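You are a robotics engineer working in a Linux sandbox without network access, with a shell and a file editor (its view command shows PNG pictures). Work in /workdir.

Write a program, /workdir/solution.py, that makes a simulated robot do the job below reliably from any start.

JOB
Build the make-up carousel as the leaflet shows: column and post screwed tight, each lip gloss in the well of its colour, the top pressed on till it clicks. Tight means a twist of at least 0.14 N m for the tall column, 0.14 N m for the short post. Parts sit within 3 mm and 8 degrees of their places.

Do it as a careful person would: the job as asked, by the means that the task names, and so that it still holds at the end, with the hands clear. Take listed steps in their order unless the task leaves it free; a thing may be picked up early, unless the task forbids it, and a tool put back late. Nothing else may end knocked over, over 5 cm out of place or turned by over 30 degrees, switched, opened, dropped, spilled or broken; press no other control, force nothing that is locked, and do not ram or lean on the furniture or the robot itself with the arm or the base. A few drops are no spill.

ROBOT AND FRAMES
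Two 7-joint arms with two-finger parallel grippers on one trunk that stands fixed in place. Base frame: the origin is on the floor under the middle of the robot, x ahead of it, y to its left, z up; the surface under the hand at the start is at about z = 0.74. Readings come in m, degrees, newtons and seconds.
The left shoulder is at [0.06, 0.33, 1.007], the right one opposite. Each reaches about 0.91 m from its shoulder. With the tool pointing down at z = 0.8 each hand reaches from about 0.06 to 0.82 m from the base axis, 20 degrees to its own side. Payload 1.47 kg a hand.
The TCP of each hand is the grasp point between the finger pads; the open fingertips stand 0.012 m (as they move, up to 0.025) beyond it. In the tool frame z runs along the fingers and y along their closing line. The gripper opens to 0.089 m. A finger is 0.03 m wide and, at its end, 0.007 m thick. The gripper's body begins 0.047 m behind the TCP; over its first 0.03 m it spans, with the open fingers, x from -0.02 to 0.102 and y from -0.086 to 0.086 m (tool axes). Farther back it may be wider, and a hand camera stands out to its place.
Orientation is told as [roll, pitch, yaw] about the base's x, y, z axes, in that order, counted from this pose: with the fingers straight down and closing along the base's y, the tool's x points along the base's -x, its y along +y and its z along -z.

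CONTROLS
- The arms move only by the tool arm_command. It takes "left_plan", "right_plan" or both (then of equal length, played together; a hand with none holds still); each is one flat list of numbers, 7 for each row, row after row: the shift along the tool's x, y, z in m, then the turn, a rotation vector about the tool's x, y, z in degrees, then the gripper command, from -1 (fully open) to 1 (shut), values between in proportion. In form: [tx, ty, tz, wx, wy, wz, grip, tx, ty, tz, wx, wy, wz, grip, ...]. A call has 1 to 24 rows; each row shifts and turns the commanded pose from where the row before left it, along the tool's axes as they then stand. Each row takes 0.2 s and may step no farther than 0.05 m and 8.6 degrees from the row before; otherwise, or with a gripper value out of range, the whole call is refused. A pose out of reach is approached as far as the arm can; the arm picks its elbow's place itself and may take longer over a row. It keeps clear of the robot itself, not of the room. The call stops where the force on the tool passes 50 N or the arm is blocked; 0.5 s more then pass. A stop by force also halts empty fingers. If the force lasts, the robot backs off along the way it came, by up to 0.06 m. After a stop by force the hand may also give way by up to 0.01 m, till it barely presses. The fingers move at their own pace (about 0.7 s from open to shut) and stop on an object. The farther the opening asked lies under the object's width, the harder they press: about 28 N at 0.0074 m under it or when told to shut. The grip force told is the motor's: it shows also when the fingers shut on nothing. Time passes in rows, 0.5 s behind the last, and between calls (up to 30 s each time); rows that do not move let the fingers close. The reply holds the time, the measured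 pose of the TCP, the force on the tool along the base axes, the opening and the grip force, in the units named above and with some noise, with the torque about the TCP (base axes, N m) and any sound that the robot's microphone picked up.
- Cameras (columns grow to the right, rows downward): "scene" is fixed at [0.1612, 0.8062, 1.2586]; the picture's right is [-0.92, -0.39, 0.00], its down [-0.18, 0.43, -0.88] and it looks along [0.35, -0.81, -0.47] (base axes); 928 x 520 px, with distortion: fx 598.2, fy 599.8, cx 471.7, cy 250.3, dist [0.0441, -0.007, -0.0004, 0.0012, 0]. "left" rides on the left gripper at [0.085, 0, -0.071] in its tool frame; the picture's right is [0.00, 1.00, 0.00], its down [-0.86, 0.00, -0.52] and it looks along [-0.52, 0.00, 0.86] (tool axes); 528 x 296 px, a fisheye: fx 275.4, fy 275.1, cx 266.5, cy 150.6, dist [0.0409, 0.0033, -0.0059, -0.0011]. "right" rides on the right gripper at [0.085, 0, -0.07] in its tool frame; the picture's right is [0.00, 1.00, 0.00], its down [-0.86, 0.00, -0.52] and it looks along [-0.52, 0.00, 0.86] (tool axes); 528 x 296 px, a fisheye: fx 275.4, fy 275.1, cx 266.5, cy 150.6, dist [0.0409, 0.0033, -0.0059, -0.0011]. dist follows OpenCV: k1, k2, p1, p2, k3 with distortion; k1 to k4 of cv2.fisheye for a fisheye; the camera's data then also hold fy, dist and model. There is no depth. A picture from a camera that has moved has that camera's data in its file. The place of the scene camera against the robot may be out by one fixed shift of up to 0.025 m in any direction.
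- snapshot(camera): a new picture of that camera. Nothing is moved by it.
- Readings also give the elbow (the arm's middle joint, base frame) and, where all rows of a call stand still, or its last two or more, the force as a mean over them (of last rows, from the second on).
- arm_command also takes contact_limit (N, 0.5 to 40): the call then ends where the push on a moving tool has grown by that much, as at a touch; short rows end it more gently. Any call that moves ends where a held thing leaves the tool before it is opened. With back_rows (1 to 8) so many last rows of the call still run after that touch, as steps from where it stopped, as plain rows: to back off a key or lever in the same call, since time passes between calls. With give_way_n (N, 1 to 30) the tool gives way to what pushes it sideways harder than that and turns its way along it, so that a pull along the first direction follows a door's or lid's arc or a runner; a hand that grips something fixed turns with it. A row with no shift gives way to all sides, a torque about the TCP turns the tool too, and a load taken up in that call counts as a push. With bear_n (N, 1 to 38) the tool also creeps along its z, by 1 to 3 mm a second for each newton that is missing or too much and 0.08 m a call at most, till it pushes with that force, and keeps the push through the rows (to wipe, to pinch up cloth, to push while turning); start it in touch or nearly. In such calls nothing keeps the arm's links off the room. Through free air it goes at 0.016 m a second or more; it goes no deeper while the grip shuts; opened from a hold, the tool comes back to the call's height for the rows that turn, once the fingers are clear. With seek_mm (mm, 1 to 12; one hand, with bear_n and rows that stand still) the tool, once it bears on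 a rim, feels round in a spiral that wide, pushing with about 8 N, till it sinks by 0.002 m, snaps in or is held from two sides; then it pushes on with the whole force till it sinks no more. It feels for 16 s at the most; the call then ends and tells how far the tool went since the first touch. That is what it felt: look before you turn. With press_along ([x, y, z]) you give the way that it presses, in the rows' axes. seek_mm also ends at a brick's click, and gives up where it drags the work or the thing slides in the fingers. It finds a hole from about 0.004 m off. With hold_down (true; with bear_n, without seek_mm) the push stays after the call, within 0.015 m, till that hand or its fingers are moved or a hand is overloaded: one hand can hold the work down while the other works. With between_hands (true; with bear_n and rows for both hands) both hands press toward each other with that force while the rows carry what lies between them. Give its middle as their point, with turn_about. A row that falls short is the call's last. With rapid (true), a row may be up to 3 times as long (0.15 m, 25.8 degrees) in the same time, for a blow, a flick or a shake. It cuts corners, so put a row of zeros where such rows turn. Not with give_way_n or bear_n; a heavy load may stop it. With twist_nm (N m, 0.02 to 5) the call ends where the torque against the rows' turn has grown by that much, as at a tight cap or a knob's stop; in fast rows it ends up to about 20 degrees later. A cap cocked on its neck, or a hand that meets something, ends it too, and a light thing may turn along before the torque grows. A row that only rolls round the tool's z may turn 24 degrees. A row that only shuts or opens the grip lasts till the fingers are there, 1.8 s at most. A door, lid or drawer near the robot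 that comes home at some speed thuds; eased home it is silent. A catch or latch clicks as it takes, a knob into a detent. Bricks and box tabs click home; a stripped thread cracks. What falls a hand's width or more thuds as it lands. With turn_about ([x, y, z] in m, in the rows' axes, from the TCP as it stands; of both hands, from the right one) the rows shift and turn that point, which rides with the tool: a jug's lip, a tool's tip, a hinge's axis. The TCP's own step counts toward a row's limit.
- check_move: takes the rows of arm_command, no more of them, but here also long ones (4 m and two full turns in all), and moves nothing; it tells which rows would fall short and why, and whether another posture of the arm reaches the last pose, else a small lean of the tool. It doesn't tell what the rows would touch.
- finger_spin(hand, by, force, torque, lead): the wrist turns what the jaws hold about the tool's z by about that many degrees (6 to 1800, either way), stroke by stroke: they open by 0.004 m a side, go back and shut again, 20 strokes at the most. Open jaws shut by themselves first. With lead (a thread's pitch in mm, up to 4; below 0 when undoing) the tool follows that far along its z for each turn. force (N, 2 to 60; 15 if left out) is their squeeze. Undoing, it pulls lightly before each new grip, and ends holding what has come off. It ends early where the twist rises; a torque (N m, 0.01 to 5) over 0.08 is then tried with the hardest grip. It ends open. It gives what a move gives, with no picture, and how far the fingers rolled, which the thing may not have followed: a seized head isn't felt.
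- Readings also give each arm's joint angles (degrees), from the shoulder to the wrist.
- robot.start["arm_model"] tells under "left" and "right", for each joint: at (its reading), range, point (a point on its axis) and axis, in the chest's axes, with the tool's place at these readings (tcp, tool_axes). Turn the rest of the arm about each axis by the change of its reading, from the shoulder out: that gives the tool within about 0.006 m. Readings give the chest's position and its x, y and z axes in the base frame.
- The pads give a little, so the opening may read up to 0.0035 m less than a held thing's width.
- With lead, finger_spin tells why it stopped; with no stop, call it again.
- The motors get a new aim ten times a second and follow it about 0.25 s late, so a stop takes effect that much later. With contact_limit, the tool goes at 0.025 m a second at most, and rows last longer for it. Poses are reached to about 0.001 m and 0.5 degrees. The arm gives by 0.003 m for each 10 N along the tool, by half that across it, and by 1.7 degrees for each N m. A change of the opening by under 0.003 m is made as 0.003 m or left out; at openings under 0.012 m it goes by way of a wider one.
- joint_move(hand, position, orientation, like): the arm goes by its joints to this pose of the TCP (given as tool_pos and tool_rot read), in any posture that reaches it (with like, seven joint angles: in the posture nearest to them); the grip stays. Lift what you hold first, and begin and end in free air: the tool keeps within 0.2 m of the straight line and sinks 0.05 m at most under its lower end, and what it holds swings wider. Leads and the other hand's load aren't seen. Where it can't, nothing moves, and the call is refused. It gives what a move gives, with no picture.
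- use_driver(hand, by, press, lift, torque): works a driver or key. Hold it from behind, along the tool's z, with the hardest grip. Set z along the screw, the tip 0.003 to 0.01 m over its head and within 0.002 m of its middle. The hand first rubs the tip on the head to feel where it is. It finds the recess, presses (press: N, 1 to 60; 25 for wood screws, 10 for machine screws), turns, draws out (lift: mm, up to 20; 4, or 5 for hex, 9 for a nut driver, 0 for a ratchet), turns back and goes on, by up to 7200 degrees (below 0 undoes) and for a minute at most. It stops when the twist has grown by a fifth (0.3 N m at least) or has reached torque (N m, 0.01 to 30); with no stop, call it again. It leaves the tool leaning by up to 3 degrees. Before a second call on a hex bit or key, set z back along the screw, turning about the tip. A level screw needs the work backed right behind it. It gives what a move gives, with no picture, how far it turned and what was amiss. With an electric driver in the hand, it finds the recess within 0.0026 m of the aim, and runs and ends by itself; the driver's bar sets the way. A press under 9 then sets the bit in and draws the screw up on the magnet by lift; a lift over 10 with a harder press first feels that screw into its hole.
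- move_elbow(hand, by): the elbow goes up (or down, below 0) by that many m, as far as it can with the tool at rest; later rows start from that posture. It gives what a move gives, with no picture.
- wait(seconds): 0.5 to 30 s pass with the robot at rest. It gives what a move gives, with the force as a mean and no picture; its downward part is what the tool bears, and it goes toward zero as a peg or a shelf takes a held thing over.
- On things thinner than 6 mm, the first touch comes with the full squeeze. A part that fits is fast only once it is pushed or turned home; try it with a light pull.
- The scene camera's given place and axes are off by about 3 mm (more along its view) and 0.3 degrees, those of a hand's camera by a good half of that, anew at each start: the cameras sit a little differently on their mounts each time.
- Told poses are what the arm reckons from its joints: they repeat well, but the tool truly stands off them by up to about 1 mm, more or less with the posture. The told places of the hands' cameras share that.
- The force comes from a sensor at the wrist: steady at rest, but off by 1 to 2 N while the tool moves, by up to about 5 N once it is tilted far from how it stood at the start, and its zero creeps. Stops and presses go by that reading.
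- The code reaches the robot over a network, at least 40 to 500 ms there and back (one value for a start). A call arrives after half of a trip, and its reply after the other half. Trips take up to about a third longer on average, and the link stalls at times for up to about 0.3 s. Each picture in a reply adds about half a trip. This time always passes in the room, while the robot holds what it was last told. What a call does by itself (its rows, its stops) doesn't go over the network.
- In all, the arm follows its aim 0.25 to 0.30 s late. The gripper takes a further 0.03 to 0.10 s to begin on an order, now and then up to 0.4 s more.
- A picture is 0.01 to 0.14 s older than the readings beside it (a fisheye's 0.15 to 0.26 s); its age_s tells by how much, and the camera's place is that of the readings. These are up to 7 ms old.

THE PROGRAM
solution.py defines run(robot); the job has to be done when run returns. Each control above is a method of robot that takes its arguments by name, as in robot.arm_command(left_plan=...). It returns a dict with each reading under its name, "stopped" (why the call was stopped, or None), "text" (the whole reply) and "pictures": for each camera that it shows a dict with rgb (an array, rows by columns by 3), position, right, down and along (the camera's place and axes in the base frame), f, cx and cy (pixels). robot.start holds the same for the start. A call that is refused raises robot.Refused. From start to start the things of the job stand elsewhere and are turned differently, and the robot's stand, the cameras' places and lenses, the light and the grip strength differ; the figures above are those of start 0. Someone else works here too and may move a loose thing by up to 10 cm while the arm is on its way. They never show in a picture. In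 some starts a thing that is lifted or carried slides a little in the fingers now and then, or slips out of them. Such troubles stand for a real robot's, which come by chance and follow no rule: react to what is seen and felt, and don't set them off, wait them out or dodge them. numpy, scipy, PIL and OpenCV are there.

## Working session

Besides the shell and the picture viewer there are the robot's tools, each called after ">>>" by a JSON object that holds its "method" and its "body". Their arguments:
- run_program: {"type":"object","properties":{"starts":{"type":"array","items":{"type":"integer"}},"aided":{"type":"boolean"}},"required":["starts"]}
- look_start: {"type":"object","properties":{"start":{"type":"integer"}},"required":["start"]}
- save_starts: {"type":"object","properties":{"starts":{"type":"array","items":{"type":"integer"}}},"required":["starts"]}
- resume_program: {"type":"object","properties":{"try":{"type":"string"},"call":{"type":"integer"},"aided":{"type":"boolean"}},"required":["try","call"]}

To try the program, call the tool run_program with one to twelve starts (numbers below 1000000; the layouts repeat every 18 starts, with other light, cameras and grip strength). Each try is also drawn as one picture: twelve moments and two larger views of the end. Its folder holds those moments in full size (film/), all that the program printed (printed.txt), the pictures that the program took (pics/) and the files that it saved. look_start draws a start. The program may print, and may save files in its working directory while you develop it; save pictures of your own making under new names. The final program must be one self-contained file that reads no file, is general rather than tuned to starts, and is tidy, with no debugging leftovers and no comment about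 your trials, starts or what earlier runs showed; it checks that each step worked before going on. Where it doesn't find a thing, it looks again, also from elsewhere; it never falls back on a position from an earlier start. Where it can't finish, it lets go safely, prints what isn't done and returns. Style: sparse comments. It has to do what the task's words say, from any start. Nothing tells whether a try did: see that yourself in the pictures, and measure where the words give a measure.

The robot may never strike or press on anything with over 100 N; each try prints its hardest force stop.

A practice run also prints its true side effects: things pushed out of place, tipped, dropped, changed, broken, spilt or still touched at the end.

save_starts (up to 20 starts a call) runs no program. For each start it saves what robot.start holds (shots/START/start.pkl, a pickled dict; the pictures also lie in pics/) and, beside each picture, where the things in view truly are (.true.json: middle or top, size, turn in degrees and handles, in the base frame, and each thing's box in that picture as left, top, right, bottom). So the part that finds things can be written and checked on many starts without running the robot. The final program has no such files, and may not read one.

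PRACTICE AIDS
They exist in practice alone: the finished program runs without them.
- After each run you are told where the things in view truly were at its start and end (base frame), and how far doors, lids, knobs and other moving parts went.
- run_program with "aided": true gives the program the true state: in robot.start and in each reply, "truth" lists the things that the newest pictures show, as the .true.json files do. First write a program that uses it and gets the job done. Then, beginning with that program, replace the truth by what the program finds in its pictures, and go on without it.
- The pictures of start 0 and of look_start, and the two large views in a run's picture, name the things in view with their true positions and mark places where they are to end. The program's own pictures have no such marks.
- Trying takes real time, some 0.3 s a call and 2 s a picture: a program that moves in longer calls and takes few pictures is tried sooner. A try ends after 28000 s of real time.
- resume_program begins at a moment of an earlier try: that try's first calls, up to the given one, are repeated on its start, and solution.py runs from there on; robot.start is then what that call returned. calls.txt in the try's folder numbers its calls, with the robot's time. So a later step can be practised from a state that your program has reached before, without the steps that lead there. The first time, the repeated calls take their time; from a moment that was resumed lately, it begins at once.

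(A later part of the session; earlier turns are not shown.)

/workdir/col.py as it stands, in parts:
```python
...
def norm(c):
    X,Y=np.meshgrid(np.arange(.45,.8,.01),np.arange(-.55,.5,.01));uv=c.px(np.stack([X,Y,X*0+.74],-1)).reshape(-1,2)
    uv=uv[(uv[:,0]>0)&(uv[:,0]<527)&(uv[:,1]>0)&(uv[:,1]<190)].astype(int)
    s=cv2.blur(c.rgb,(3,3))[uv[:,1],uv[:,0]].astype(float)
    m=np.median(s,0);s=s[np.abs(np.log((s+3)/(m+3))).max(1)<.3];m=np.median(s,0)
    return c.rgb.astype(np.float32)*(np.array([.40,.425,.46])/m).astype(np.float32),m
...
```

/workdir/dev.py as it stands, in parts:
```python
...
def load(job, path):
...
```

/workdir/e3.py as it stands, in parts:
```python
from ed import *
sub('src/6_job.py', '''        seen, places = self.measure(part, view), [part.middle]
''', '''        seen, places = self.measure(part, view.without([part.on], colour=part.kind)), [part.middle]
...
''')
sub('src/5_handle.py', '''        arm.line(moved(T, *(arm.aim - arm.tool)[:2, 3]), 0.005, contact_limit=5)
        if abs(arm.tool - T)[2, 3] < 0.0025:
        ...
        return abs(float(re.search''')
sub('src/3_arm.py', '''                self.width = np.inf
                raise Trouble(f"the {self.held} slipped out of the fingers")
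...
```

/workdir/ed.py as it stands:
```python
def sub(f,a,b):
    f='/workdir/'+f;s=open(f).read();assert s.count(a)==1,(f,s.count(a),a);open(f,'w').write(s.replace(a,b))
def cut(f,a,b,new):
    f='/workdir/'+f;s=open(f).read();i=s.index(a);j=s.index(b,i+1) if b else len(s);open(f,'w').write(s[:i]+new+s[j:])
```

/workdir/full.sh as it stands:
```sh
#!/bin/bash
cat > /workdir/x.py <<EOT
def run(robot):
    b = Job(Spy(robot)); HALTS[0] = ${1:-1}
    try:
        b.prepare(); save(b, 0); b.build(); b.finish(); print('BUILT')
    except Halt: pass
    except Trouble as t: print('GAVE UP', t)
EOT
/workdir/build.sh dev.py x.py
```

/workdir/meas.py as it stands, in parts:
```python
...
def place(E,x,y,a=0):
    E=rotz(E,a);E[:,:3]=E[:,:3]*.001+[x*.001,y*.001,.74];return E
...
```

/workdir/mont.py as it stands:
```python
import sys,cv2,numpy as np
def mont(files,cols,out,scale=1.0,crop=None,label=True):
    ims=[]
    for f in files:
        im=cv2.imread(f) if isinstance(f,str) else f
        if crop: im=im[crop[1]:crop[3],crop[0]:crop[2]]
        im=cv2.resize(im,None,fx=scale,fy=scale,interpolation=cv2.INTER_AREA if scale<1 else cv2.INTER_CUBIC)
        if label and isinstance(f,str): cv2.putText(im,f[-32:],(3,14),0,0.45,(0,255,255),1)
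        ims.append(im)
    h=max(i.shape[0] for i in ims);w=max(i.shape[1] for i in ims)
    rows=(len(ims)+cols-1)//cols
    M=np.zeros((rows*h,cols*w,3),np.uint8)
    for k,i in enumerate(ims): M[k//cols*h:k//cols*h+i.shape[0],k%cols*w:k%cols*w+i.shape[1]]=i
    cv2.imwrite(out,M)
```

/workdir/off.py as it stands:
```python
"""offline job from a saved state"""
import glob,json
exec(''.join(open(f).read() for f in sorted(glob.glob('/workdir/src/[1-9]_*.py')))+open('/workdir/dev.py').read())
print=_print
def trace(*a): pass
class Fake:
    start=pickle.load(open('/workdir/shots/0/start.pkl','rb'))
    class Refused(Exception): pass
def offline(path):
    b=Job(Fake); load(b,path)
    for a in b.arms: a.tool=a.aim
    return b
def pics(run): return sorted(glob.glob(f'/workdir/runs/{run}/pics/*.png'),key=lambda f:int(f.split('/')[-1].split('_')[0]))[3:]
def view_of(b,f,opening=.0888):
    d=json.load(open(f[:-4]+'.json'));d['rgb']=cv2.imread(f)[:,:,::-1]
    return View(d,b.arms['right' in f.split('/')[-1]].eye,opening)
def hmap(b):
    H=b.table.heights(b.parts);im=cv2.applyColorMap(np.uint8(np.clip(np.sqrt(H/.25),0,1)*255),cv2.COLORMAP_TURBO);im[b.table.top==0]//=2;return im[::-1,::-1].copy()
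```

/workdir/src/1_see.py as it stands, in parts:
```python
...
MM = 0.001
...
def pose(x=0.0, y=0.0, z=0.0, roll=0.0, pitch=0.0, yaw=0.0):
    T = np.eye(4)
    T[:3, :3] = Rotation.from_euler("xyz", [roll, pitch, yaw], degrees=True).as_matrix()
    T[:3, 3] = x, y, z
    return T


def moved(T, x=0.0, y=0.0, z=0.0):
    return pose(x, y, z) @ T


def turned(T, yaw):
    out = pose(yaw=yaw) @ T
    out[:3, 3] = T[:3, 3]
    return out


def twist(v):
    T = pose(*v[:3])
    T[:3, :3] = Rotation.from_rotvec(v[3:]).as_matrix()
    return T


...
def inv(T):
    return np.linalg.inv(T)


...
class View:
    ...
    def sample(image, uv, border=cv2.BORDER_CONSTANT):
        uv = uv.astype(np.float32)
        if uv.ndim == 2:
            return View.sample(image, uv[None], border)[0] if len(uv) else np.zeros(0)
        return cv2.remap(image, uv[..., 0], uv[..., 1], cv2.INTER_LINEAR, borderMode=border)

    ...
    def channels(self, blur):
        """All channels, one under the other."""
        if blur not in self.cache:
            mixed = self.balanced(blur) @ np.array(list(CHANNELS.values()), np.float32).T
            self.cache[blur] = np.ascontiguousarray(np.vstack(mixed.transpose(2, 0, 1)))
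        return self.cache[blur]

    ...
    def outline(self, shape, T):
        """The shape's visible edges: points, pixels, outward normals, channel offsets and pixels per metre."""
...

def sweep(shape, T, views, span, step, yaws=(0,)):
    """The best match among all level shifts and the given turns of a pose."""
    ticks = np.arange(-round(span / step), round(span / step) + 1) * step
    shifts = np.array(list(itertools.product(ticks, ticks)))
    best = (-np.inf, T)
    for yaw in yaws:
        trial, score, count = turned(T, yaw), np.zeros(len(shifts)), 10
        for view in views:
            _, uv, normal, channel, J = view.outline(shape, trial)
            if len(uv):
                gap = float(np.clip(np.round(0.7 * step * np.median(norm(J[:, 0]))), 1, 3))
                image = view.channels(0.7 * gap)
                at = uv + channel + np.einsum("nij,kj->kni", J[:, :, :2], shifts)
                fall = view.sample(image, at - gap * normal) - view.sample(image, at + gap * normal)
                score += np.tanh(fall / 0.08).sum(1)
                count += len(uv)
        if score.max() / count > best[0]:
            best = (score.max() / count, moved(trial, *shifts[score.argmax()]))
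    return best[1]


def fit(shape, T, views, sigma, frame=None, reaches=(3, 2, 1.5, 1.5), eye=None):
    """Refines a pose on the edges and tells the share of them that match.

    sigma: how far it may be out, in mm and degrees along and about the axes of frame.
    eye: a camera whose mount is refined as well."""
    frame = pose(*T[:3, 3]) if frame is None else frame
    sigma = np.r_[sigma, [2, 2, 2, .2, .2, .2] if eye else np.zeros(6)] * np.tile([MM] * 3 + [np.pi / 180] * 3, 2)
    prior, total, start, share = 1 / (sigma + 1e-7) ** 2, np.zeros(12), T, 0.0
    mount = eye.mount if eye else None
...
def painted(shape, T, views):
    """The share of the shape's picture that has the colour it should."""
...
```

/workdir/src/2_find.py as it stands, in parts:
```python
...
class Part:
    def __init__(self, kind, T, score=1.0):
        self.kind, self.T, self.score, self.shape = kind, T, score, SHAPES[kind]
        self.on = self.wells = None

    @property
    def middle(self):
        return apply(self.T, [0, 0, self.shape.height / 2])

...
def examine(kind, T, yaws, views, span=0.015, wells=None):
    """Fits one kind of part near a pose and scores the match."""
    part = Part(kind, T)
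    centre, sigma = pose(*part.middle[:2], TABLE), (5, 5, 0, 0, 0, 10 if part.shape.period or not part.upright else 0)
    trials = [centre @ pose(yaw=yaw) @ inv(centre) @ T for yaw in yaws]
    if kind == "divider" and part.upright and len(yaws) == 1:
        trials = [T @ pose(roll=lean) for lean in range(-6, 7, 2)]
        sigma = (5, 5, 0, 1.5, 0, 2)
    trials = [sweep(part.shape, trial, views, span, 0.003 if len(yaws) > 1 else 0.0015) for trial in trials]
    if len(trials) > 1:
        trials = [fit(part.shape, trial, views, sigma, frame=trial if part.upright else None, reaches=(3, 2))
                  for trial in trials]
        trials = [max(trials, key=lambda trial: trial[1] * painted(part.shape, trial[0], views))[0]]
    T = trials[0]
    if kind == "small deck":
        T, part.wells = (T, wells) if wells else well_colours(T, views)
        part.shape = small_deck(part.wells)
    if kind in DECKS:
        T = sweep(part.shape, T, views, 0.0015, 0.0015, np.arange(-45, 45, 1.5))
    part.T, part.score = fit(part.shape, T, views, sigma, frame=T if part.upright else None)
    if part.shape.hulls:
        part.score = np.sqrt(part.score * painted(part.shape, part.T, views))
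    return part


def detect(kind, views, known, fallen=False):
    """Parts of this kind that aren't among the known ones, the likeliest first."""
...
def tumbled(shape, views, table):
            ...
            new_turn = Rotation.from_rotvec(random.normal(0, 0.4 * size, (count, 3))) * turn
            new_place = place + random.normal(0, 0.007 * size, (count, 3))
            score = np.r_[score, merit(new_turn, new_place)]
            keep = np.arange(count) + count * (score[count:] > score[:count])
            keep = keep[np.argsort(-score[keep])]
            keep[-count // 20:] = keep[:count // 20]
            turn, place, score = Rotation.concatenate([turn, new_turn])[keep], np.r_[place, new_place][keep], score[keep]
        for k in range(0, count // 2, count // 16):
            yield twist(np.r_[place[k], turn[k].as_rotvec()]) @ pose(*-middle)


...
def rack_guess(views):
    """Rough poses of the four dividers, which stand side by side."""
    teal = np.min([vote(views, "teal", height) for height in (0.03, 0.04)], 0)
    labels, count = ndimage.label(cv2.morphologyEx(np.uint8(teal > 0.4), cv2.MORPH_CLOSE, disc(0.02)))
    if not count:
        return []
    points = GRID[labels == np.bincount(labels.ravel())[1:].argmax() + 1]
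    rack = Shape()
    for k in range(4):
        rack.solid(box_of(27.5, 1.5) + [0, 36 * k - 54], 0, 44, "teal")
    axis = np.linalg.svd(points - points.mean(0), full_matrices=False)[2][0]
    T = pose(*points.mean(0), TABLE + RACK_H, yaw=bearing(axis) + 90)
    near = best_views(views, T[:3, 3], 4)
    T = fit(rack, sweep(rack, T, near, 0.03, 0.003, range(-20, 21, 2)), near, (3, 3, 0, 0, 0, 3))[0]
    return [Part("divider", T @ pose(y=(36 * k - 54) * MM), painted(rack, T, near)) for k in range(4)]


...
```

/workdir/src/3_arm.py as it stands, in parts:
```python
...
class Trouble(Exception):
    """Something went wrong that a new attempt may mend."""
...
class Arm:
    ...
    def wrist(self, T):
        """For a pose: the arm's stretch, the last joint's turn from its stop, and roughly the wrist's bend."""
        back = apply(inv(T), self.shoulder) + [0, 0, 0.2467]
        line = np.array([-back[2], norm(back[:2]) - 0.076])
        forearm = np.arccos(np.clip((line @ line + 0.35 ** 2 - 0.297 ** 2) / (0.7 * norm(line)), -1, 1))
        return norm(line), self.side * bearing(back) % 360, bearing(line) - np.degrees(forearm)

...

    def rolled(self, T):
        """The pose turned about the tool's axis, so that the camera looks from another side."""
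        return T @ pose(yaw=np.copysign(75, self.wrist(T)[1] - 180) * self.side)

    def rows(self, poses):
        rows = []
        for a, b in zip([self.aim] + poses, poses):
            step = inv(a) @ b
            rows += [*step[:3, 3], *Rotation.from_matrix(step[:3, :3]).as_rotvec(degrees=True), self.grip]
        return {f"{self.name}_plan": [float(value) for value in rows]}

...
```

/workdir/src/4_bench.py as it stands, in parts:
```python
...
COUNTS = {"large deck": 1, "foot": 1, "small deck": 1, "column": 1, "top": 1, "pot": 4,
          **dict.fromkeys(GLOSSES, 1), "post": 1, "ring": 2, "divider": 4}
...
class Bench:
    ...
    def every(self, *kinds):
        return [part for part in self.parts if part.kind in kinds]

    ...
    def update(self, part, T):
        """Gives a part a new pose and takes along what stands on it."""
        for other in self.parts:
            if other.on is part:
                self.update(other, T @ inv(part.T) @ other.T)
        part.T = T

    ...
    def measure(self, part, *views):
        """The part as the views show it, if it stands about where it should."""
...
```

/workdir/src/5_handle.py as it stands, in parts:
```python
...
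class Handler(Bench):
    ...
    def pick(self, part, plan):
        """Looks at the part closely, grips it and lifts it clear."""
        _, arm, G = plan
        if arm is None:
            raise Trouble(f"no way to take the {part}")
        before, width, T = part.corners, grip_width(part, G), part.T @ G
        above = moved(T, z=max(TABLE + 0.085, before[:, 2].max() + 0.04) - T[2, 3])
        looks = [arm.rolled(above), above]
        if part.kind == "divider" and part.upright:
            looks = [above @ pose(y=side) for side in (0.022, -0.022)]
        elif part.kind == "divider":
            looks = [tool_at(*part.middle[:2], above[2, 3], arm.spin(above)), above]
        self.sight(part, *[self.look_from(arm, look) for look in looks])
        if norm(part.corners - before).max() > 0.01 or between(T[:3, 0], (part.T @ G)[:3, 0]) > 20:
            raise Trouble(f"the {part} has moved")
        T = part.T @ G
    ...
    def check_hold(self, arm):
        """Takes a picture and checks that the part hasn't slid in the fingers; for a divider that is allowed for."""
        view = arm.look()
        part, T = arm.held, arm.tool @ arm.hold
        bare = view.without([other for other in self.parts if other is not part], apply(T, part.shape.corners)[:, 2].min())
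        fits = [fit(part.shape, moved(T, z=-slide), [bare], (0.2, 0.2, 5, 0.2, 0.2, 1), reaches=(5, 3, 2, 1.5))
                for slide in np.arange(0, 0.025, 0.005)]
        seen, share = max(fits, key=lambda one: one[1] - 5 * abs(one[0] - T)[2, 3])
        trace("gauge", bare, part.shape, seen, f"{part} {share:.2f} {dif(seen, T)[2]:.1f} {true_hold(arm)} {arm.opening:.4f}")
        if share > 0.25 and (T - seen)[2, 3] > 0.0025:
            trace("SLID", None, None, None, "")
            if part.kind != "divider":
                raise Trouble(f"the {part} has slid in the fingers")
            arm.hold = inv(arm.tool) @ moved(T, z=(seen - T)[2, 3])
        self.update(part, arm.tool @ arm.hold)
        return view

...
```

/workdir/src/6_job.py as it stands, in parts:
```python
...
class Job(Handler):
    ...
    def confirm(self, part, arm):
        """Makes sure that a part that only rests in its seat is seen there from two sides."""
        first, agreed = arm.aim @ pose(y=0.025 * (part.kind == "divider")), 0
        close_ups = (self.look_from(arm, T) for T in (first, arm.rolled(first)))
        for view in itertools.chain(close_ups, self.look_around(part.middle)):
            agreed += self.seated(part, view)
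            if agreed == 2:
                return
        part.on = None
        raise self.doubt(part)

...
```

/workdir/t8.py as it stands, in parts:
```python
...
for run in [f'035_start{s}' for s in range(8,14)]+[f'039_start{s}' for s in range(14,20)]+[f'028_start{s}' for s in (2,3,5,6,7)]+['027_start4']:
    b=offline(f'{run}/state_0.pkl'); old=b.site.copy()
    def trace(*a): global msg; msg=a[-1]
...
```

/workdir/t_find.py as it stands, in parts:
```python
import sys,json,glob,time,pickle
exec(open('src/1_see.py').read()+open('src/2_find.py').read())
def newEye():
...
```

>>> {"method": "run_program", "body": {"starts": [24,26,29,30,14], "aided": true}}

```text
start 24: the program ran to its end; ended at 218 s after 95 calls; force stops 0; side effects: none; picture: runs/044_start24/film.png
truly, at the start (base frame, m): carousel foot middle [0.552, -0.011, 0.773], turned -90.0 degrees; bearing ring middle [0.651, -0.154, 0.744], turned -24.0 degrees; bearing ring middle [0.387, 0.031, 0.744], turned 54.0 degrees; divider middle [0.428, 0.38, 0.768], turned -90.0 degrees; brush pot middle [0.653, 0.484, 0.763], turned -12.0 degrees; divider middle [0.461, 0.38, 0.768], turned -90.0 degrees; brush pot middle [0.741, 0.371, 0.763], turned -126.0 degrees; divider middle [0.5, 0.38, 0.768], turned -90.0 degrees; brush pot middle [0.733, 0.006, 0.763], turned 162.0 degrees; divider middle [0.536, 0.38, 0.768], turned -90.0 degrees; brush pot middle [0.69, 0.184, 0.763], turned -42.0 degrees; lip gloss middle [0.555, -0.389, 0.771], turned 20.0 degrees; lip gloss middle [0.444, -0.021, 0.771], turned 97.0 degrees; lip gloss middle [0.441, -0.384, 0.771], turned -107.0 degrees; lip gloss middle [0.419, -0.066, 0.771], turned 93.0 degrees; large deck middle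 [0.49, 0.222, 0.754], turned 93.0 degrees
truly, at the end (base frame, m): carousel foot middle [0.552, -0.011, 0.773], turned -90.0 degrees; bearing ring middle [0.651, -0.154, 0.744], turned -24.0 degrees; bearing ring middle [0.387, 0.031, 0.744], turned 54.0 degrees; divider middle [0.428, 0.38, 0.768], turned -90.0 degrees; brush pot middle [0.653, 0.484, 0.763], turned -12.0 degrees; divider middle [0.461, 0.38, 0.768], turned -90.0 degrees; brush pot middle [0.741, 0.371, 0.763], turned -126.0 degrees; divider middle [0.5, 0.38, 0.768], turned -90.0 degrees; brush pot middle [0.733, 0.006, 0.763], turned 162.0 degrees; divider middle [0.536, 0.38, 0.768], turned -90.0 degrees; brush pot middle [0.69, 0.184, 0.763], turned -42.0 degrees; lip gloss middle [0.555, -0.389, 0.771], turned 20.0 degrees; lip gloss middle [0.444, -0.021, 0.771], turned 97.0 degrees; lip gloss middle [0.441, -0.384, 0.771], turned -107.0 degrees; lip gloss middle [0.419, -0.066, 0.771], turned 93.0 degrees; large deck middle [0.49, 0.222, 0.754], turned 93.0 degrees

start 26: the program ran to its end; ended at 236 s after 97 calls; force stops 0; side effects: none; picture: runs/044_start26/film.png
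truly, at the start (base frame, m): carousel foot middle [0.546, -0.105, 0.773], turned -77.0 degrees; bearing ring middle [0.405, -0.081, 0.744], turned 84.0 degrees; bearing ring middle [0.704, -0.138, 0.744], turned -86.0 degrees; divider middle [0.428, 0.28, 0.768], turned -90.0 degrees; brush pot middle [0.701, -0.022, 0.763], turned -126.0 degrees; divider middle [0.461, 0.28, 0.768], turned -90.0 degrees; brush pot middle [0.701, -0.203, 0.763], turned -124.0 degrees; divider middle [0.5, 0.28, 0.768], turned -90.0 degrees; brush pot middle [0.433, 0.403, 0.763], turned 105.0 degrees; divider middle [0.536, 0.28, 0.768], turned -90.0 degrees; brush pot middle [0.374, 0.333, 0.763], turned 24.0 degrees; lip gloss middle [0.573, -0.468, 0.771], turned 111.0 degrees; lip gloss middle [0.719, -0.273, 0.771], turned 164.0 degrees; lip gloss middle [0.559, -0.541, 0.771], turned 160.0 degrees; lip gloss middle [0.393, -0.45, 0.771], turned -65.0 degrees; large deck middle [0.484, 0.11, 0.754], turned -83.0 degrees
truly, at the end (base frame, m): carousel foot middle [0.546, -0.105, 0.773], turned -77.0 degrees; bearing ring middle [0.405, -0.081, 0.744], turned 84.0 degrees; bearing ring middle [0.704, -0.138, 0.744], turned -86.0 degrees; divider middle [0.428, 0.28, 0.768], turned -90.0 degrees; brush pot middle [0.701, -0.022, 0.763], turned -126.0 degrees; divider middle [0.461, 0.28, 0.768], turned -90.0 degrees; brush pot middle [0.701, -0.203, 0.763], turned -124.0 degrees; divider middle [0.5, 0.28, 0.768], turned -90.0 degrees; brush pot middle [0.433, 0.403, 0.763], turned 105.0 degrees; divider middle [0.536, 0.28, 0.768], turned -90.0 degrees; brush pot middle [0.374, 0.333, 0.763], turned 24.0 degrees; lip gloss middle [0.573, -0.468, 0.771], turned 111.0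 degrees; lip gloss middle [0.719, -0.273, 0.771], turned 164.0 degrees; lip gloss middle [0.559, -0.541, 0.771], turned 160.0 degrees; lip gloss middle [0.393, -0.45, 0.771], turned -65.0 degrees; large deck middle [0.484, 0.11, 0.754], turned -83.0 degrees

start 29: the program ran to its end; ended at 227 s after 95 calls; force stops 0; side effects: none; picture: runs/044_start29/film.png
truly, at the start (base frame, m): carousel foot middle [0.608, 0.066, 0.773], turned -91.0 degrees; bearing ring middle [0.753, 0.081, 0.744], turned 134.0 degrees; bearing ring middle [0.463, 0.018, 0.744], turned 139.0 degrees; divider middle [0.478, 0.43, 0.768], turned -90.0 degrees; brush pot middle [0.762, 0.011, 0.763], turned -135.0 degrees; divider middle [0.511, 0.43, 0.768], turned -90.0 degrees; brush pot middle [0.66, -0.056, 0.763], turned -101.0 degrees; divider middle [0.55, 0.43, 0.768], turned -90.0 degrees; brush pot middle [0.747, 0.325, 0.763], turned -36.0 degrees; divider middle [0.586, 0.43, 0.768], turned -90.0 degrees; brush pot middle [0.634, 0.5, 0.763], turned -29.0 degrees; lip gloss middle [0.655, -0.119, 0.771], turned 125.0 degrees; lip gloss middle [0.597, -0.4, 0.771], turned 23.0 degrees; lip gloss middle [0.657, -0.19, 0.771], turned -175.0 degrees; lip gloss middle [0.711, -0.205, 0.771], turned 144.0 degrees; large deck middle [0.557, 0.263, 0.754], turned -90.0 degrees
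truly, at the end (base frame, m): carousel foot middle [0.608, 0.066, 0.773], turned -91.0 degrees; bearing ring middle [0.753, 0.081, 0.744], turned 134.0 degrees; bearing ring middle [0.463, 0.018, 0.744], turned 139.0 degrees; divider middle [0.478, 0.43, 0.768], turned -90.0 degrees; brush pot middle [0.762, 0.011, 0.763], turned -135.0 degrees; divider middle [0.511, 0.43, 0.768], turned -90.0 degrees; brush pot middle [0.66, -0.056, 0.763], turned -101.0 degrees; divider middle [0.55, 0.43, 0.768], turned -90.0 degrees; brush pot middle [0.747, 0.325, 0.763], turned -36.0 degrees; divider middle [0.586, 0.43, 0.768], turned -90.0 degrees; brush pot middle [0.634, 0.5, 0.763], turned -29.0 degrees; lip gloss middle [0.655, -0.119, 0.771], turned 125.0 degrees; lip gloss middle [0.597, -0.4, 0.771], turned 23.0 degrees; lip gloss middle [0.657, -0.19, 0.771], turned -175.0 degrees; lip gloss middle [0.711, -0.205, 0.771], turned 144.0 degrees; large deck middle [0.557, 0.263, 0.754], turned -90.0 degrees

start 30: the program ran to its end; ended at 594 s after 230 calls; force stops 0; side effects: none; picture: runs/044_start30/film.png
truly, at the start (base frame, m): carousel foot middle [0.595, -0.048, 0.773], turned 90.0 degrees; bearing ring middle [0.461, -0.091, 0.744], turned -134.0 degrees; bearing ring middle [0.433, -0.187, 0.744], turned -116.0 degrees; divider middle [0.478, 0.38, 0.768], turned -90.0 degrees; brush pot middle [0.728, 0.145, 0.763], turned -5.0 degrees; divider middle [0.511, 0.38, 0.768], turned -90.0 degrees; brush pot middle [0.691, 0.357, 0.763], turned -7.0 degrees; divider middle [0.55, 0.38, 0.768], turned -90.0 degrees; brush pot middle [0.605, 0.076, 0.763], turned -174.0 degrees; divider middle [0.586, 0.38, 0.768],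 turned -90.0 degrees; brush pot middle [0.651, 0.436, 0.763], turned 173.0 degrees; lip gloss middle [0.442, -0.321, 0.771], turned 88.0 degrees; lip gloss middle [0.72, -0.024, 0.771], turned 127.0 degrees; lip gloss middle [0.724, 0.019, 0.771], turned -25.0 degrees; lip gloss middle [0.75, -0.138, 0.771], turned 176.0 degrees; large deck middle [0.538, 0.224, 0.754], turned -82.0 degrees
truly, at the end (base frame, m): carousel foot middle [0.595, -0.048, 0.773], turned 90.0 degrees; bearing ring middle [0.461, -0.091, 0.744], turned -134.0 degrees; bearing ring middle [0.433, -0.187, 0.744], turned -116.0 degrees; divider middle [0.478, 0.38, 0.768], turned -90.0 degrees; brush pot middle [0.728, 0.145, 0.763], turned -5.0 degrees; divider middle [0.511, 0.38, 0.768], turned -90.0 degrees; brush pot middle [0.691, 0.357, 0.763], turned -7.0 degrees; divider middle [0.55, 0.38, 0.768], turned -90.0 degrees; brush pot middle [0.605, 0.076, 0.763], turned -174.0 degrees; divider middle [0.586, 0.38, 0.768], turned -90.0 degrees; brush pot middle [0.651, 0.436, 0.763], turned 173.0 degrees; lip gloss middle [0.442, -0.321, 0.771], turned 88.0 degrees; lip gloss middle [0.72, -0.024, 0.771], turned 127.0 degrees; lip gloss middle [0.724, 0.019, 0.771], turned -25.0 degrees; lip gloss middle [0.75, -0.138, 0.771], turned 176.0 degrees; large deck middle [0.538, 0.224, 0.754], turned -82.0 degrees

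start 14: the program ran to its end; ended at 230 s after 96 calls; force stops 0; side effects: none; picture: runs/044_start14/film.png
truly, at the start (base frame, m): carousel foot middle [0.538, -0.136, 0.773], turned -87.0 degrees; bearing ring middle [0.634, 0.083, 0.744], turned -81.0 degrees; bearing ring middle [0.399, -0.225, 0.744], turned 107.0 degrees; divider middle [0.428, 0.23, 0.768], turned -90.0 degrees; brush pot middle [0.637, 0.181, 0.763], turned -102.0 degrees; divider middle [0.461, 0.23, 0.768], turned -90.0 degrees; brush pot middle [0.689, -0.097, 0.763], turned 77.0 degrees; divider middle [0.5, 0.23, 0.768], turned -90.0 degrees; brush pot middle [0.642, 0.302, 0.763], turned 55.0 degrees; divider middle [0.536, 0.23, 0.768], turned -90.0 degrees; brush pot middle [0.782, 0.096, 0.763], turned -52.0 degrees; lip gloss middle [0.4, -0.436, 0.771], turned 52.0 degrees; lip gloss middle [0.66, -0.032, 0.771], turned 141.0 degrees; lip gloss middle [0.416, -0.498, 0.771], turned -90.0 degrees; lip gloss middle [0.655, -0.556, 0.771], turned 164.0 degrees; large deck middle [0.478, 0.076, 0.754], turned -84.0 degrees
truly, at the end (base frame, m): carousel foot middle [0.538, -0.136, 0.773], turned -87.0 degrees; bearing ring middle [0.634, 0.083, 0.744], turned -81.0 degrees; bearing ring middle [0.399, -0.225, 0.744], turned 107.0 degrees; divider middle [0.428, 0.23, 0.768], turned -90.0 degrees; brush pot middle [0.637, 0.181, 0.763], turned -102.0 degrees; divider middle [0.461, 0.23, 0.768], turned -90.0 degrees; brush pot middle [0.689, -0.097, 0.763], turned 77.0 degrees; divider middle [0.5, 0.23, 0.768], turned -90.0 degrees; brush pot middle [0.642, 0.302, 0.763], turned 55.0 degrees; divider middle [0.536, 0.23, 0.768], turned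 -90.0 degrees; brush pot middle [0.782, 0.096, 0.763], turned -52.0 degrees; lip gloss middle [0.4, -0.436, 0.771], turned 52.0 degrees; lip gloss middle [0.66, -0.032, 0.771], turned 141.0 degrees; lip gloss middle [0.416, -0.498, 0.771], turned -90.0 degrees; lip gloss middle [0.655, -0.556, 0.771], turned 164.0 degrees; large deck middle [0.478, 0.076, 0.754], turned -84.0 degrees
```

```bash
cd /workdir && nproc; cat > t11.py <<'EOF'
import sys,time,os
os.environ['OMP_NUM_THREADS']='1'
exec(open('off.py').read())
cv2.setNumThreads(1)
from multiprocessing import Pool
def cases(s):
    b=offline(f'044_start{s}/state_0.pkl')
    for i,a,shots in pickle.load(open(f'runs/044_start{s}/shots.pkl','rb')):
        p=b.parts[i]; V=[View(pic,b.arms[a].eye,.0888) for pic,_ in shots]
        if len(V)<2: continue
        T=[t for _,tr in shots if tr for t in (tr['things'] if isinstance(tr,dict) else tr) if norm(np.array(t['centre'][:2])-p.middle[:2])<.015 and ('gloss' in t['name'] or 'column' in t['name'])]
        if T: xy=np.array(T[0]['centre'][:2])
        else:
            fs=[fit(p.shape,moved(p.T,x*MM,y*MM),V,(5,5,0,0,0,0)) for x in range(-6,7,2) for y in range(-6,7,2)]
            xy=max(fs,key=lambda f:f[1])[0][:2,3]
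        yield b,p,V,xy,bool(T)
def one(s):
    rng=np.random.default_rng(s);out=[]
    for b,p,V,xy,tr in cases(s):
        T0=p.T; row=[]
        for k in range(len(V)-1):
            for n in range(2):
                p.T=moved(T0,*rng.normal(0,.003,2)*n); t=time.time()
                seen=b.measure(p,V[k],V[k+1])
                row.append((norm(seen.middle[:2]-xy)*1e3,seen.score,time.time()-t) if seen else (99,0,0))
        p.T=T0
        out.append((s,p.kind,tr,norm(T0[:2,3]-xy)*1e3,np.array(row)))
    return out
if __name__=='__main__':
  with Pool(5) as P:
    for o in P.map(one,[24,26,29,30,14]):
        for s,k,tr,e0,R in o: print(s,'%-7s'%k,int(tr),'%.1f'%e0,' '.join('%.1f/%.2f'%tuple(r[:2]) for r in R),'%.1fs'%R[:,2].mean())
EOF
time python3 t11.py
```

```text
2
24 column  0 1.7 0.1/0.70 0.1/0.70 4.4/0.43 4.4/0.43 2.8/0.38 2.5/0.39 0.2/0.65 0.2/0.65 0.1s
24 red     1 2.4 0.9/0.65 0.9/0.66 0.8/0.61 0.8/0.61 0.7/0.67 0.7/0.67 0.8/0.74 0.8/0.75 0.4s
24 orange  1 1.1 0.8/0.73 0.8/0.73 0.8/0.70 0.8/0.71 0.7/0.67 0.7/0.67 0.8/0.67 0.8/0.66 0.4s
24 brown   1 2.3 0.8/0.66 0.8/0.66 0.7/0.46 0.7/0.46 0.5/0.49 0.5/0.49 0.6/0.65 0.6/0.64 0.3s
24 purple  1 1.2 1.0/0.67 1.0/0.67 1.1/0.55 1.1/0.55 0.9/0.54 1.0/0.55 1.1/0.57 1.1/0.58 0.3s
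26 column  0 1.1 0.2/0.65 0.1/0.65 0.3/0.61 0.2/0.61 0.0/0.62 0.1/0.62 0.1/0.69 0.1/0.69 0.1s
26 red     1 2.3 0.7/0.69 0.7/0.69 0.3/0.62 0.3/0.61 0.3/0.67 0.3/0.67 0.2/0.77 0.2/0.77 0.4s
26 orange  1 2.0 0.6/0.67 0.6/0.67 0.5/0.68 0.5/0.68 0.5/0.75 0.5/0.75 0.5/0.70 0.5/0.70 0.3s
26 brown   1 2.0 0.3/0.64 0.3/0.64 0.4/0.55 0.4/0.55 0.3/0.61 0.3/0.61 0.2/0.73 0.2/0.73 0.3s
26 purple  1 1.5 0.5/0.71 0.5/0.71 0.5/0.62 0.5/0.61 0.3/0.53 0.3/0.53 0.1/0.63 0.1/0.63 0.3s
29 column  0 2.1 0.2/0.66 0.1/0.66 3.3/0.41 3.3/0.42 2.1/0.41 1.6/0.43 0.1/0.68 0.1/0.68 0.1s
29 red     1 5.4 0.5/0.67 0.4/0.67 0.5/0.61 0.5/0.61 0.9/0.67 0.9/0.67 0.8/0.71 0.8/0.71 0.4s
29 orange  1 5.2 0.3/0.77 0.3/0.77 0.3/0.76 0.3/0.76 0.4/0.68 0.4/0.68 0.3/0.71 0.3/0.71 0.4s
29 brown   1 2.8 0.8/0.65 0.8/0.65 0.8/0.50 0.8/0.49 0.8/0.50 0.8/0.50 0.9/0.68 0.9/0.68 0.3s
29 purple  1 4.0 0.1/0.66 0.1/0.66 0.3/0.57 0.3/0.57 0.4/0.60 0.4/0.60 0.8/0.72 0.8/0.73 0.3s
30 column  0 1.7 0.1/0.68 0.1/0.67 4.5/0.39 0.3/0.52 0.4/0.48 2.6/0.38 0.1/0.64 0.1/0.64 0.1s
30 red     1 3.2 0.6/0.69 0.6/0.69 0.6/0.68 0.6/0.68 0.5/0.69 0.5/0.69 0.5/0.70 0.4/0.70 0.4s
30 brown   1 6.0 1.2/0.82 1.2/0.82 1.1/0.70 1.1/0.70 1.3/0.59 1.3/0.59 1.3/0.68 1.3/0.68 0.4s
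14 column  0 2.0 0.1/0.70 0.1/0.70 0.2/0.57 0.2/0.56 0.2/0.66 0.2/0.66 0.0/0.70 0.0/0.70 0.1s
14 red     1 1.7 0.5/0.74 0.5/0.74 0.5/0.71 0.5/0.71 0.5/0.70 0.6/0.70 0.3/0.70 0.3/0.69 0.4s
14 orange  1 2.6 0.3/0.65 0.3/0.65 0.5/0.63 0.5/0.64 0.5/0.68 0.5/0.68 0.5/0.73 0.5/0.73 0.4s
14 brown   1 2.8 0.5/0.62 0.5/0.62 0.9/0.67 0.9/0.67 0.8/0.78 0.8/0.77 1.2/0.69 1.2/0.69 0.3s
14 purple  1 0.5 0.4/0.61 0.4/0.61 0.8/0.54 0.8/0.55 0.5/0.51 0.6/0.51 0.5/0.64 0.5/0.64 0.3s
real	0m13.851s
user	0m26.746s
sys	0m0.321s
```

```bash
cd /workdir && cat > e4.py <<'EOF'
from ed import *
cut('src/1_see.py', 'def sweep(shape', 'def fit(shape', '''def sweep(shape, T, views, span, step, yaws=(0,)):
    """The matches among all level shifts and the given turns of a pose, the best first."""
    ticks = np.arange(-round(span / step), round(span / step) + 1) * step
    shifts, matches = np.array(list(itertools.product(ticks, ticks))), []
    for yaw in yaws:
        trial, score, count = turned(T, yaw), np.zeros(len(shifts)), 10
        for view in views:
            _, uv, normal, channel, J = view.outline(shape, trial)
            if len(uv):
                gap = float(np.clip(np.round(0.7 * step * np.median(norm(J[:, 0]))), 1, 3))
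                image = view.channels(0.7 * gap)
                at = uv + channel + np.einsum("nij,kj->kni", J[:, :, :2], shifts)
                fall = view.sample(image, at - gap * normal) - view.sample(image, at + gap * normal)
                score += np.tanh(fall / 0.08).sum(1)
                count += len(uv)
        tops = np.flatnonzero(score == ndimage.maximum_filter(score.reshape(len(ticks), -1), 3).ravel())
        matches += [(score[k] / count, trial, shifts[k]) for k in tops]
    return [moved(trial, *shift) for _, trial, shift in sorted(matches, key=lambda match: -match[0])[:6]]


''')
cut('src/2_find.py', '    trials = [sweep(part.shape, trial, views, span', '    if kind == "small deck":\n        T, part.wells = (T, wells)', '''    step, most = (0.003, 1) if len(yaws) > 1 else (0.0015, 6 if part.shape.hulls else 1)
    trials = [match for trial in trials for match in sweep(part.shape, trial, views, span, step)[:most]]
    if len(trials) > 1:
        trials = [fit(part.shape, trial, views, sigma, frame=trial if part.upright else None, reaches=(3, 2))
                  for trial in trials]
        trials = [max(trials, key=lambda trial: trial[1] * painted(part.shape, trial[0], views))[0]]
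    T = trials[0]
''')
sub('src/2_find.py', 'np.arange(-45, 45, 1.5))', 'np.arange(-45, 45, 1.5))[0]')
sub('src/2_find.py', 'range(-20, 21, 2)), near', 'range(-20, 21, 2))[0], near')
EOF
python3 e4.py; grep -n "sweep(" src/*; python3 t11.py | grep column
```

```text
src/1_see.py:360:def sweep(shape, T, views, span, step, yaws=(0,)):
src/2_find.py:191:    trials = [match for trial in trials for match in sweep(part.shape, trial, views, span, step)[:most]]
src/2_find.py:201:        T = sweep(part.shape, T, views, 0.0015, 0.0015, np.arange(-45, 45, 1.5))[0]
src/2_find.py:307:    T = fit(rack, sweep(rack, T, near, 0.03, 0.003, range(-20, 21, 2))[0], near, (3, 3, 0, 0, 0, 3))[0]
24 column  0 1.7 0.1/0.70 0.1/0.69 0.2/0.52 0.2/0.53 0.1/0.47 0.1/0.46 0.2/0.65 0.2/0.65 0.2s
26 column  0 1.1 0.2/0.65 0.1/0.65 0.3/0.61 0.3/0.61 0.0/0.63 0.0/0.62 0.1/0.70 0.1/0.70 0.2s
29 column  0 2.1 0.2/0.66 0.2/0.66 0.1/0.50 3.3/0.42 0.1/0.51 0.1/0.51 0.1/0.68 0.1/0.68 0.2s
30 column  0 1.7 0.1/0.68 0.1/0.67 0.3/0.51 0.3/0.52 0.4/0.48 2.6/0.38 0.1/0.64 0.1/0.64 0.2s
14 column  0 2.0 0.1/0.70 0.1/0.70 0.2/0.58 0.1/0.56 0.2/0.66 0.2/0.66 0.0/0.70 0.0/0.70 0.2s
```

```bash
cd /workdir && sed -i 's/step, most = (0.003, 1) if len(yaws) > 1 else (0.0015, 6 if part.shape.hulls else 1)/step, most = (0.003, 1) if len(yaws) > 1 else (0.001, 6) if part.shape.hulls else (0.0015, 1)/' src/2_find.py && cat > t12.py <<'EOF'
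exec(open('t11.py').read().split("def one")[0])
def one(s):
    rng=np.random.default_rng(s)
    b,p,V,xy,tr=next(cases(s)); T0=p.T; txt=f'{s} '
    for sets in ([(2,)],[(1,2),(2,3)],[(0,1,2),(1,2,3),(2,3,4)]):
        R=[]
        for ks in sets:
            for n in range(12):
                p.T=moved(T0,*rng.normal(0,.003,2)); t=time.time()
                seen=b.measure(p,*[V[k] for k in ks])
                R.append((norm(seen.middle[:2]-xy)*1e3,seen.score,time.time()-t) if seen else (99,0,0))
        R=np.array(R); bad=R[:,0]>1.2
        txt+=f' | n{len(sets[0])} bad {bad.sum()}/{len(R)} max {R[:,0].max():.1f} badscore {R[bad,1].max(initial=0):.2f} good>= {R[~bad,1].min(initial=1):.2f} {R[:,2].mean():.1f}s'
    return txt
if __name__=='__main__':
  with Pool(2) as P: print('\n'.join(P.map(one,[24,26,29,30,14])))
EOF
python3 t12.py
```

```text
24  | n1 bad 11/12 max 10.0 badscore 0.37 good>= 0.34 0.0s | n2 bad 7/24 max 2.8 badscore 0.40 good>= 0.46 0.1s | n3 bad 0/36 max 0.2 badscore 0.00 good>= 0.54 0.1s
26  | n1 bad 0/12 max 0.2 badscore 0.00 good>= 0.54 0.0s | n2 bad 0/24 max 0.3 badscore 0.00 good>= 0.61 0.1s | n3 bad 0/36 max 0.2 badscore 0.00 good>= 0.61 0.1s
29  | n1 bad 12/12 max 3.4 badscore 0.41 good>= 1.00 0.0s | n2 bad 0/24 max 0.1 badscore 0.00 good>= 0.50 0.1s | n3 bad 0/36 max 0.1 badscore 0.00 good>= 0.55 0.1s
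30  | n1 bad 12/12 max 5.4 badscore 0.35 good>= 1.00 0.0s | n2 bad 3/24 max 2.6 badscore 0.38 good>= 0.47 0.1s | n3 bad 0/36 max 0.2 badscore 0.00 good>= 0.54 0.1s
14  | n1 bad 0/12 max 0.2 badscore 0.00 good>= 0.57 0.0s | n2 bad 0/24 max 0.2 badscore 0.00 good>= 0.57 0.1s | n3 bad 0/36 max 0.2 badscore 0.00 good>= 0.62 0.1s
```

```bash
cd /workdir && cat > e5.py <<'EOF'
from ed import *
cut('src/3_arm.py', '    def rolled(self, T):', '    def rows(self, poses):', '''    def rolled(self, T):
        """Two poses turned about the tool's axis, in which the camera looks from other sides."""
        return [T @ pose(yaw=-self.side * turn) for turn in (75, -75, 150, -150) if 20 < self.wrist(T)[1] + turn < 340][:2]

''')
sub('src/5_handle.py', 'looks = [arm.rolled(above), above]', 'looks = [*arm.rolled(above)[::-1], above]')
sub('src/6_job.py', '(first, arm.rolled(first))', '(first, *arm.rolled(first))')
EOF
python3 e5.py; cat > t13.py <<'EOF'
import sys,time,os
os.environ['OMP_NUM_THREADS']='1'
exec(open('off.py').read().replace('/src/','/'+sys.argv[1]+'/'))
cv2.setNumThreads(1)
from multiprocessing import Pool
def one(run):
    b=offline(f'{run}/state_0.pkl')
    for a in b.arms: a.eye.mount=np.eye(4)
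    f=f'v/survey_{run}.pkl'
    if not os.path.exists(f):
        D=[]
        for p in pics(run)[:8]:
            d=json.load(open(p[:-4]+'.json'));d['rgb']=cv2.imread(p)[:,:,::-1];D.append((d,int('right' in p.split('/')[-1])))
        pickle.dump(D,open(f,'wb'))
    views=[View(d,b.arms[a].eye,.0888) for d,a in pickle.load(open(f,'rb'))]
    found=[];txt=run+' ';t=time.time()
    for kind,count in COUNTS.items():
        seen = rack_guess(views) if kind == "divider" else detect(kind, views, found)
        e=max(min(norm((p.middle-q.middle)[:2]) for q in b.every(kind)) for p in seen[:count])
        txt+=f"{kind[:5]} {seen[count-1].score:.2f}/{seen[count].score if len(seen)>count else 0:.2f}{'!%.0f'%(e*1e3) if e>.006 else ''} "
        found+=seen[:count]
    return txt.replace('0.','.')+'%.0fs'%(time.time()-t)
if __name__=='__main__':
  with Pool(2) as P: print('\n'.join(P.map(one,sys.argv[2:])))
EOF
R="044_start24 044_start26 044_start29 044_start30 044_start14"; python3 t13.py src_043 $R; python3 t13.py src $R
```

```text
044_start24 large .49/.00 foot .55/.00 small .51/.00 colum .60/.29 top .80/.30 pot .75/.18 red .54/.00 orang .66/.00 brown .49/.00 purpl .51/.00 post .68/.31 ring .56/.18 divid .85/.00 8s
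044_start26 large .51/.05 foot .65/.00 small .56/.00 colum .68/.22 top .84/.28 pot .78/.00 red .65/.00 orang .67/.00 brown .60/.23 purpl .56/.00 post .67/.32 ring .67/.27 divid .83/.00 9s
044_start29 large .86/.08 foot .65/.00 small .54/.00 colum .57/.31 top .85/.31 pot .79/.21 red .55/.00 orang .58/.00 brown .63/.14 purpl .63/.00 post .78/.38 ring .63/.20 divid .82/.00 8s
044_start30 large .78/.05 foot .48/.00 small .49/.00 colum .60/.26 top .63/.30 pot .77/.09 red .55/.00 orang .56/.00 brown .76/.00 purpl .52/.00 post .60/.31 ring .59/.17 divid .86/.00 8s
044_start14 large .51/.09 foot .62/.00 small .69/.00 colum .70/.33 top .87/.28 pot .73/.00 red .68/.00 orang .64/.00 brown .76/.00 purpl .64/.00 post .70/.47 ring .59/.21 divid .82/.00 7s
044_start24 large .49/.00 foot .55/.00 small .51/.00 colum .60/.29 top .80/.30 pot .76/.00 red .54/.00 orang .66/.00 brown .49/.00 purpl .51/.00 post .68/.31 ring .56/.18 divid .85/.00 9s
044_start26 large .51/.05 foot .65/.00 small .56/.00 colum .68/.22 top .84/.28 pot .77/.00 red .65/.00 orang .67/.00 brown .60/.23 purpl .56/.00 post .67/.32 ring .67/.27 divid .83/.00 10s
044_start29 large .86/.08 foot .65/.00 small .54/.00 colum .57/.31 top .85/.31 pot .79/.00 red .55/.00 orang .58/.00 brown .63/.14 purpl .63/.00 post .78/.38 ring .63/.20 divid .82/.00 9s
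044_start30 large .78/.05 foot .48/.00 small .49/.00 colum .60/.26 top .63/.30 pot .77/.00 red .55/.00 orang .56/.00 brown .76/.00 purpl .52/.00 post .60/.31 ring .59/.17 divid .86/.00 8s
044_start14 large .51/.09 foot .62/.00 small .69/.00 colum .70/.33 top .87/.29 pot .73/.00 red .68/.00 orang .64/.00 brown .76/.00 purpl .64/.00 post .70/.47 ring .59/.21 divid .82/.00 8s
```

```bash
cd /workdir && python3 -c "
from mont import *
mont(['runs/043_start29/o071_sight.png','runs/043_start29/o073_sight.png'],2,'v/m1.png',0.8,None)"
```

```text
(no output)
```

View /workdir/v/m1.png

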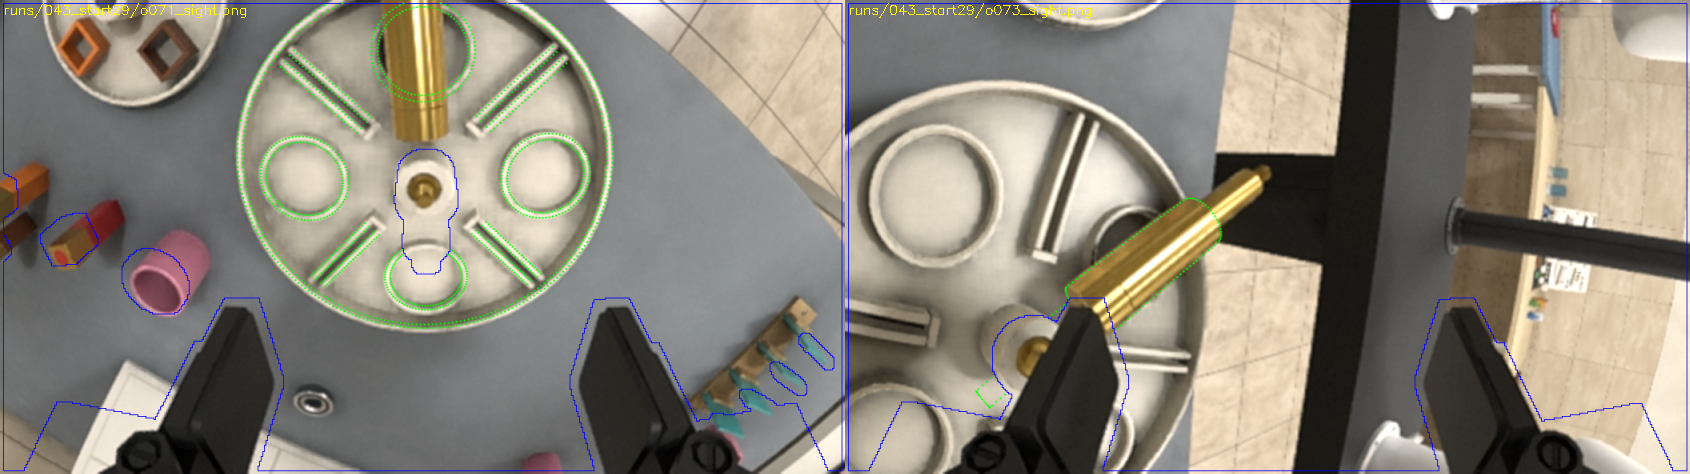

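```bash
cd /workdir && cat > e6.py <<'EOF'
from ed import *
sub('src/2_find.py', '''            yield twist(np.r_[place[k], turn[k].as_rotvec()]) @ pose(*-middle)
''', '''            T = twist(np.r_[place[k], turn[k].as_rotvec()]) @ pose(*-middle)
            yield from (T, T @ pose(z=2 * shape.hulls[0][0][:, 2].mean(), roll=180))
''')
sub('src/2_find.py', '''        self.on = self.wells = None
''', '''        self.on = self.wells = None
        self.slides = 0
''')
cut('src/5_handle.py', '''            if part.kind != "divider":
                raise Trouble(f"the {part} has slid''', '''        self.update(part, arm.tool @ arm.hold)
        return view''', '''            part.slides += 1
            if part.kind == "divider":
                arm.hold = inv(arm.tool) @ moved(T, z=(seen - T)[2, 3])
            elif part.slides < 3:
                raise Trouble(f"the {part} has slid in the fingers")
''')
EOF
python3 e6.py && ./full.sh 8
```

```text
1832 solution.py
```

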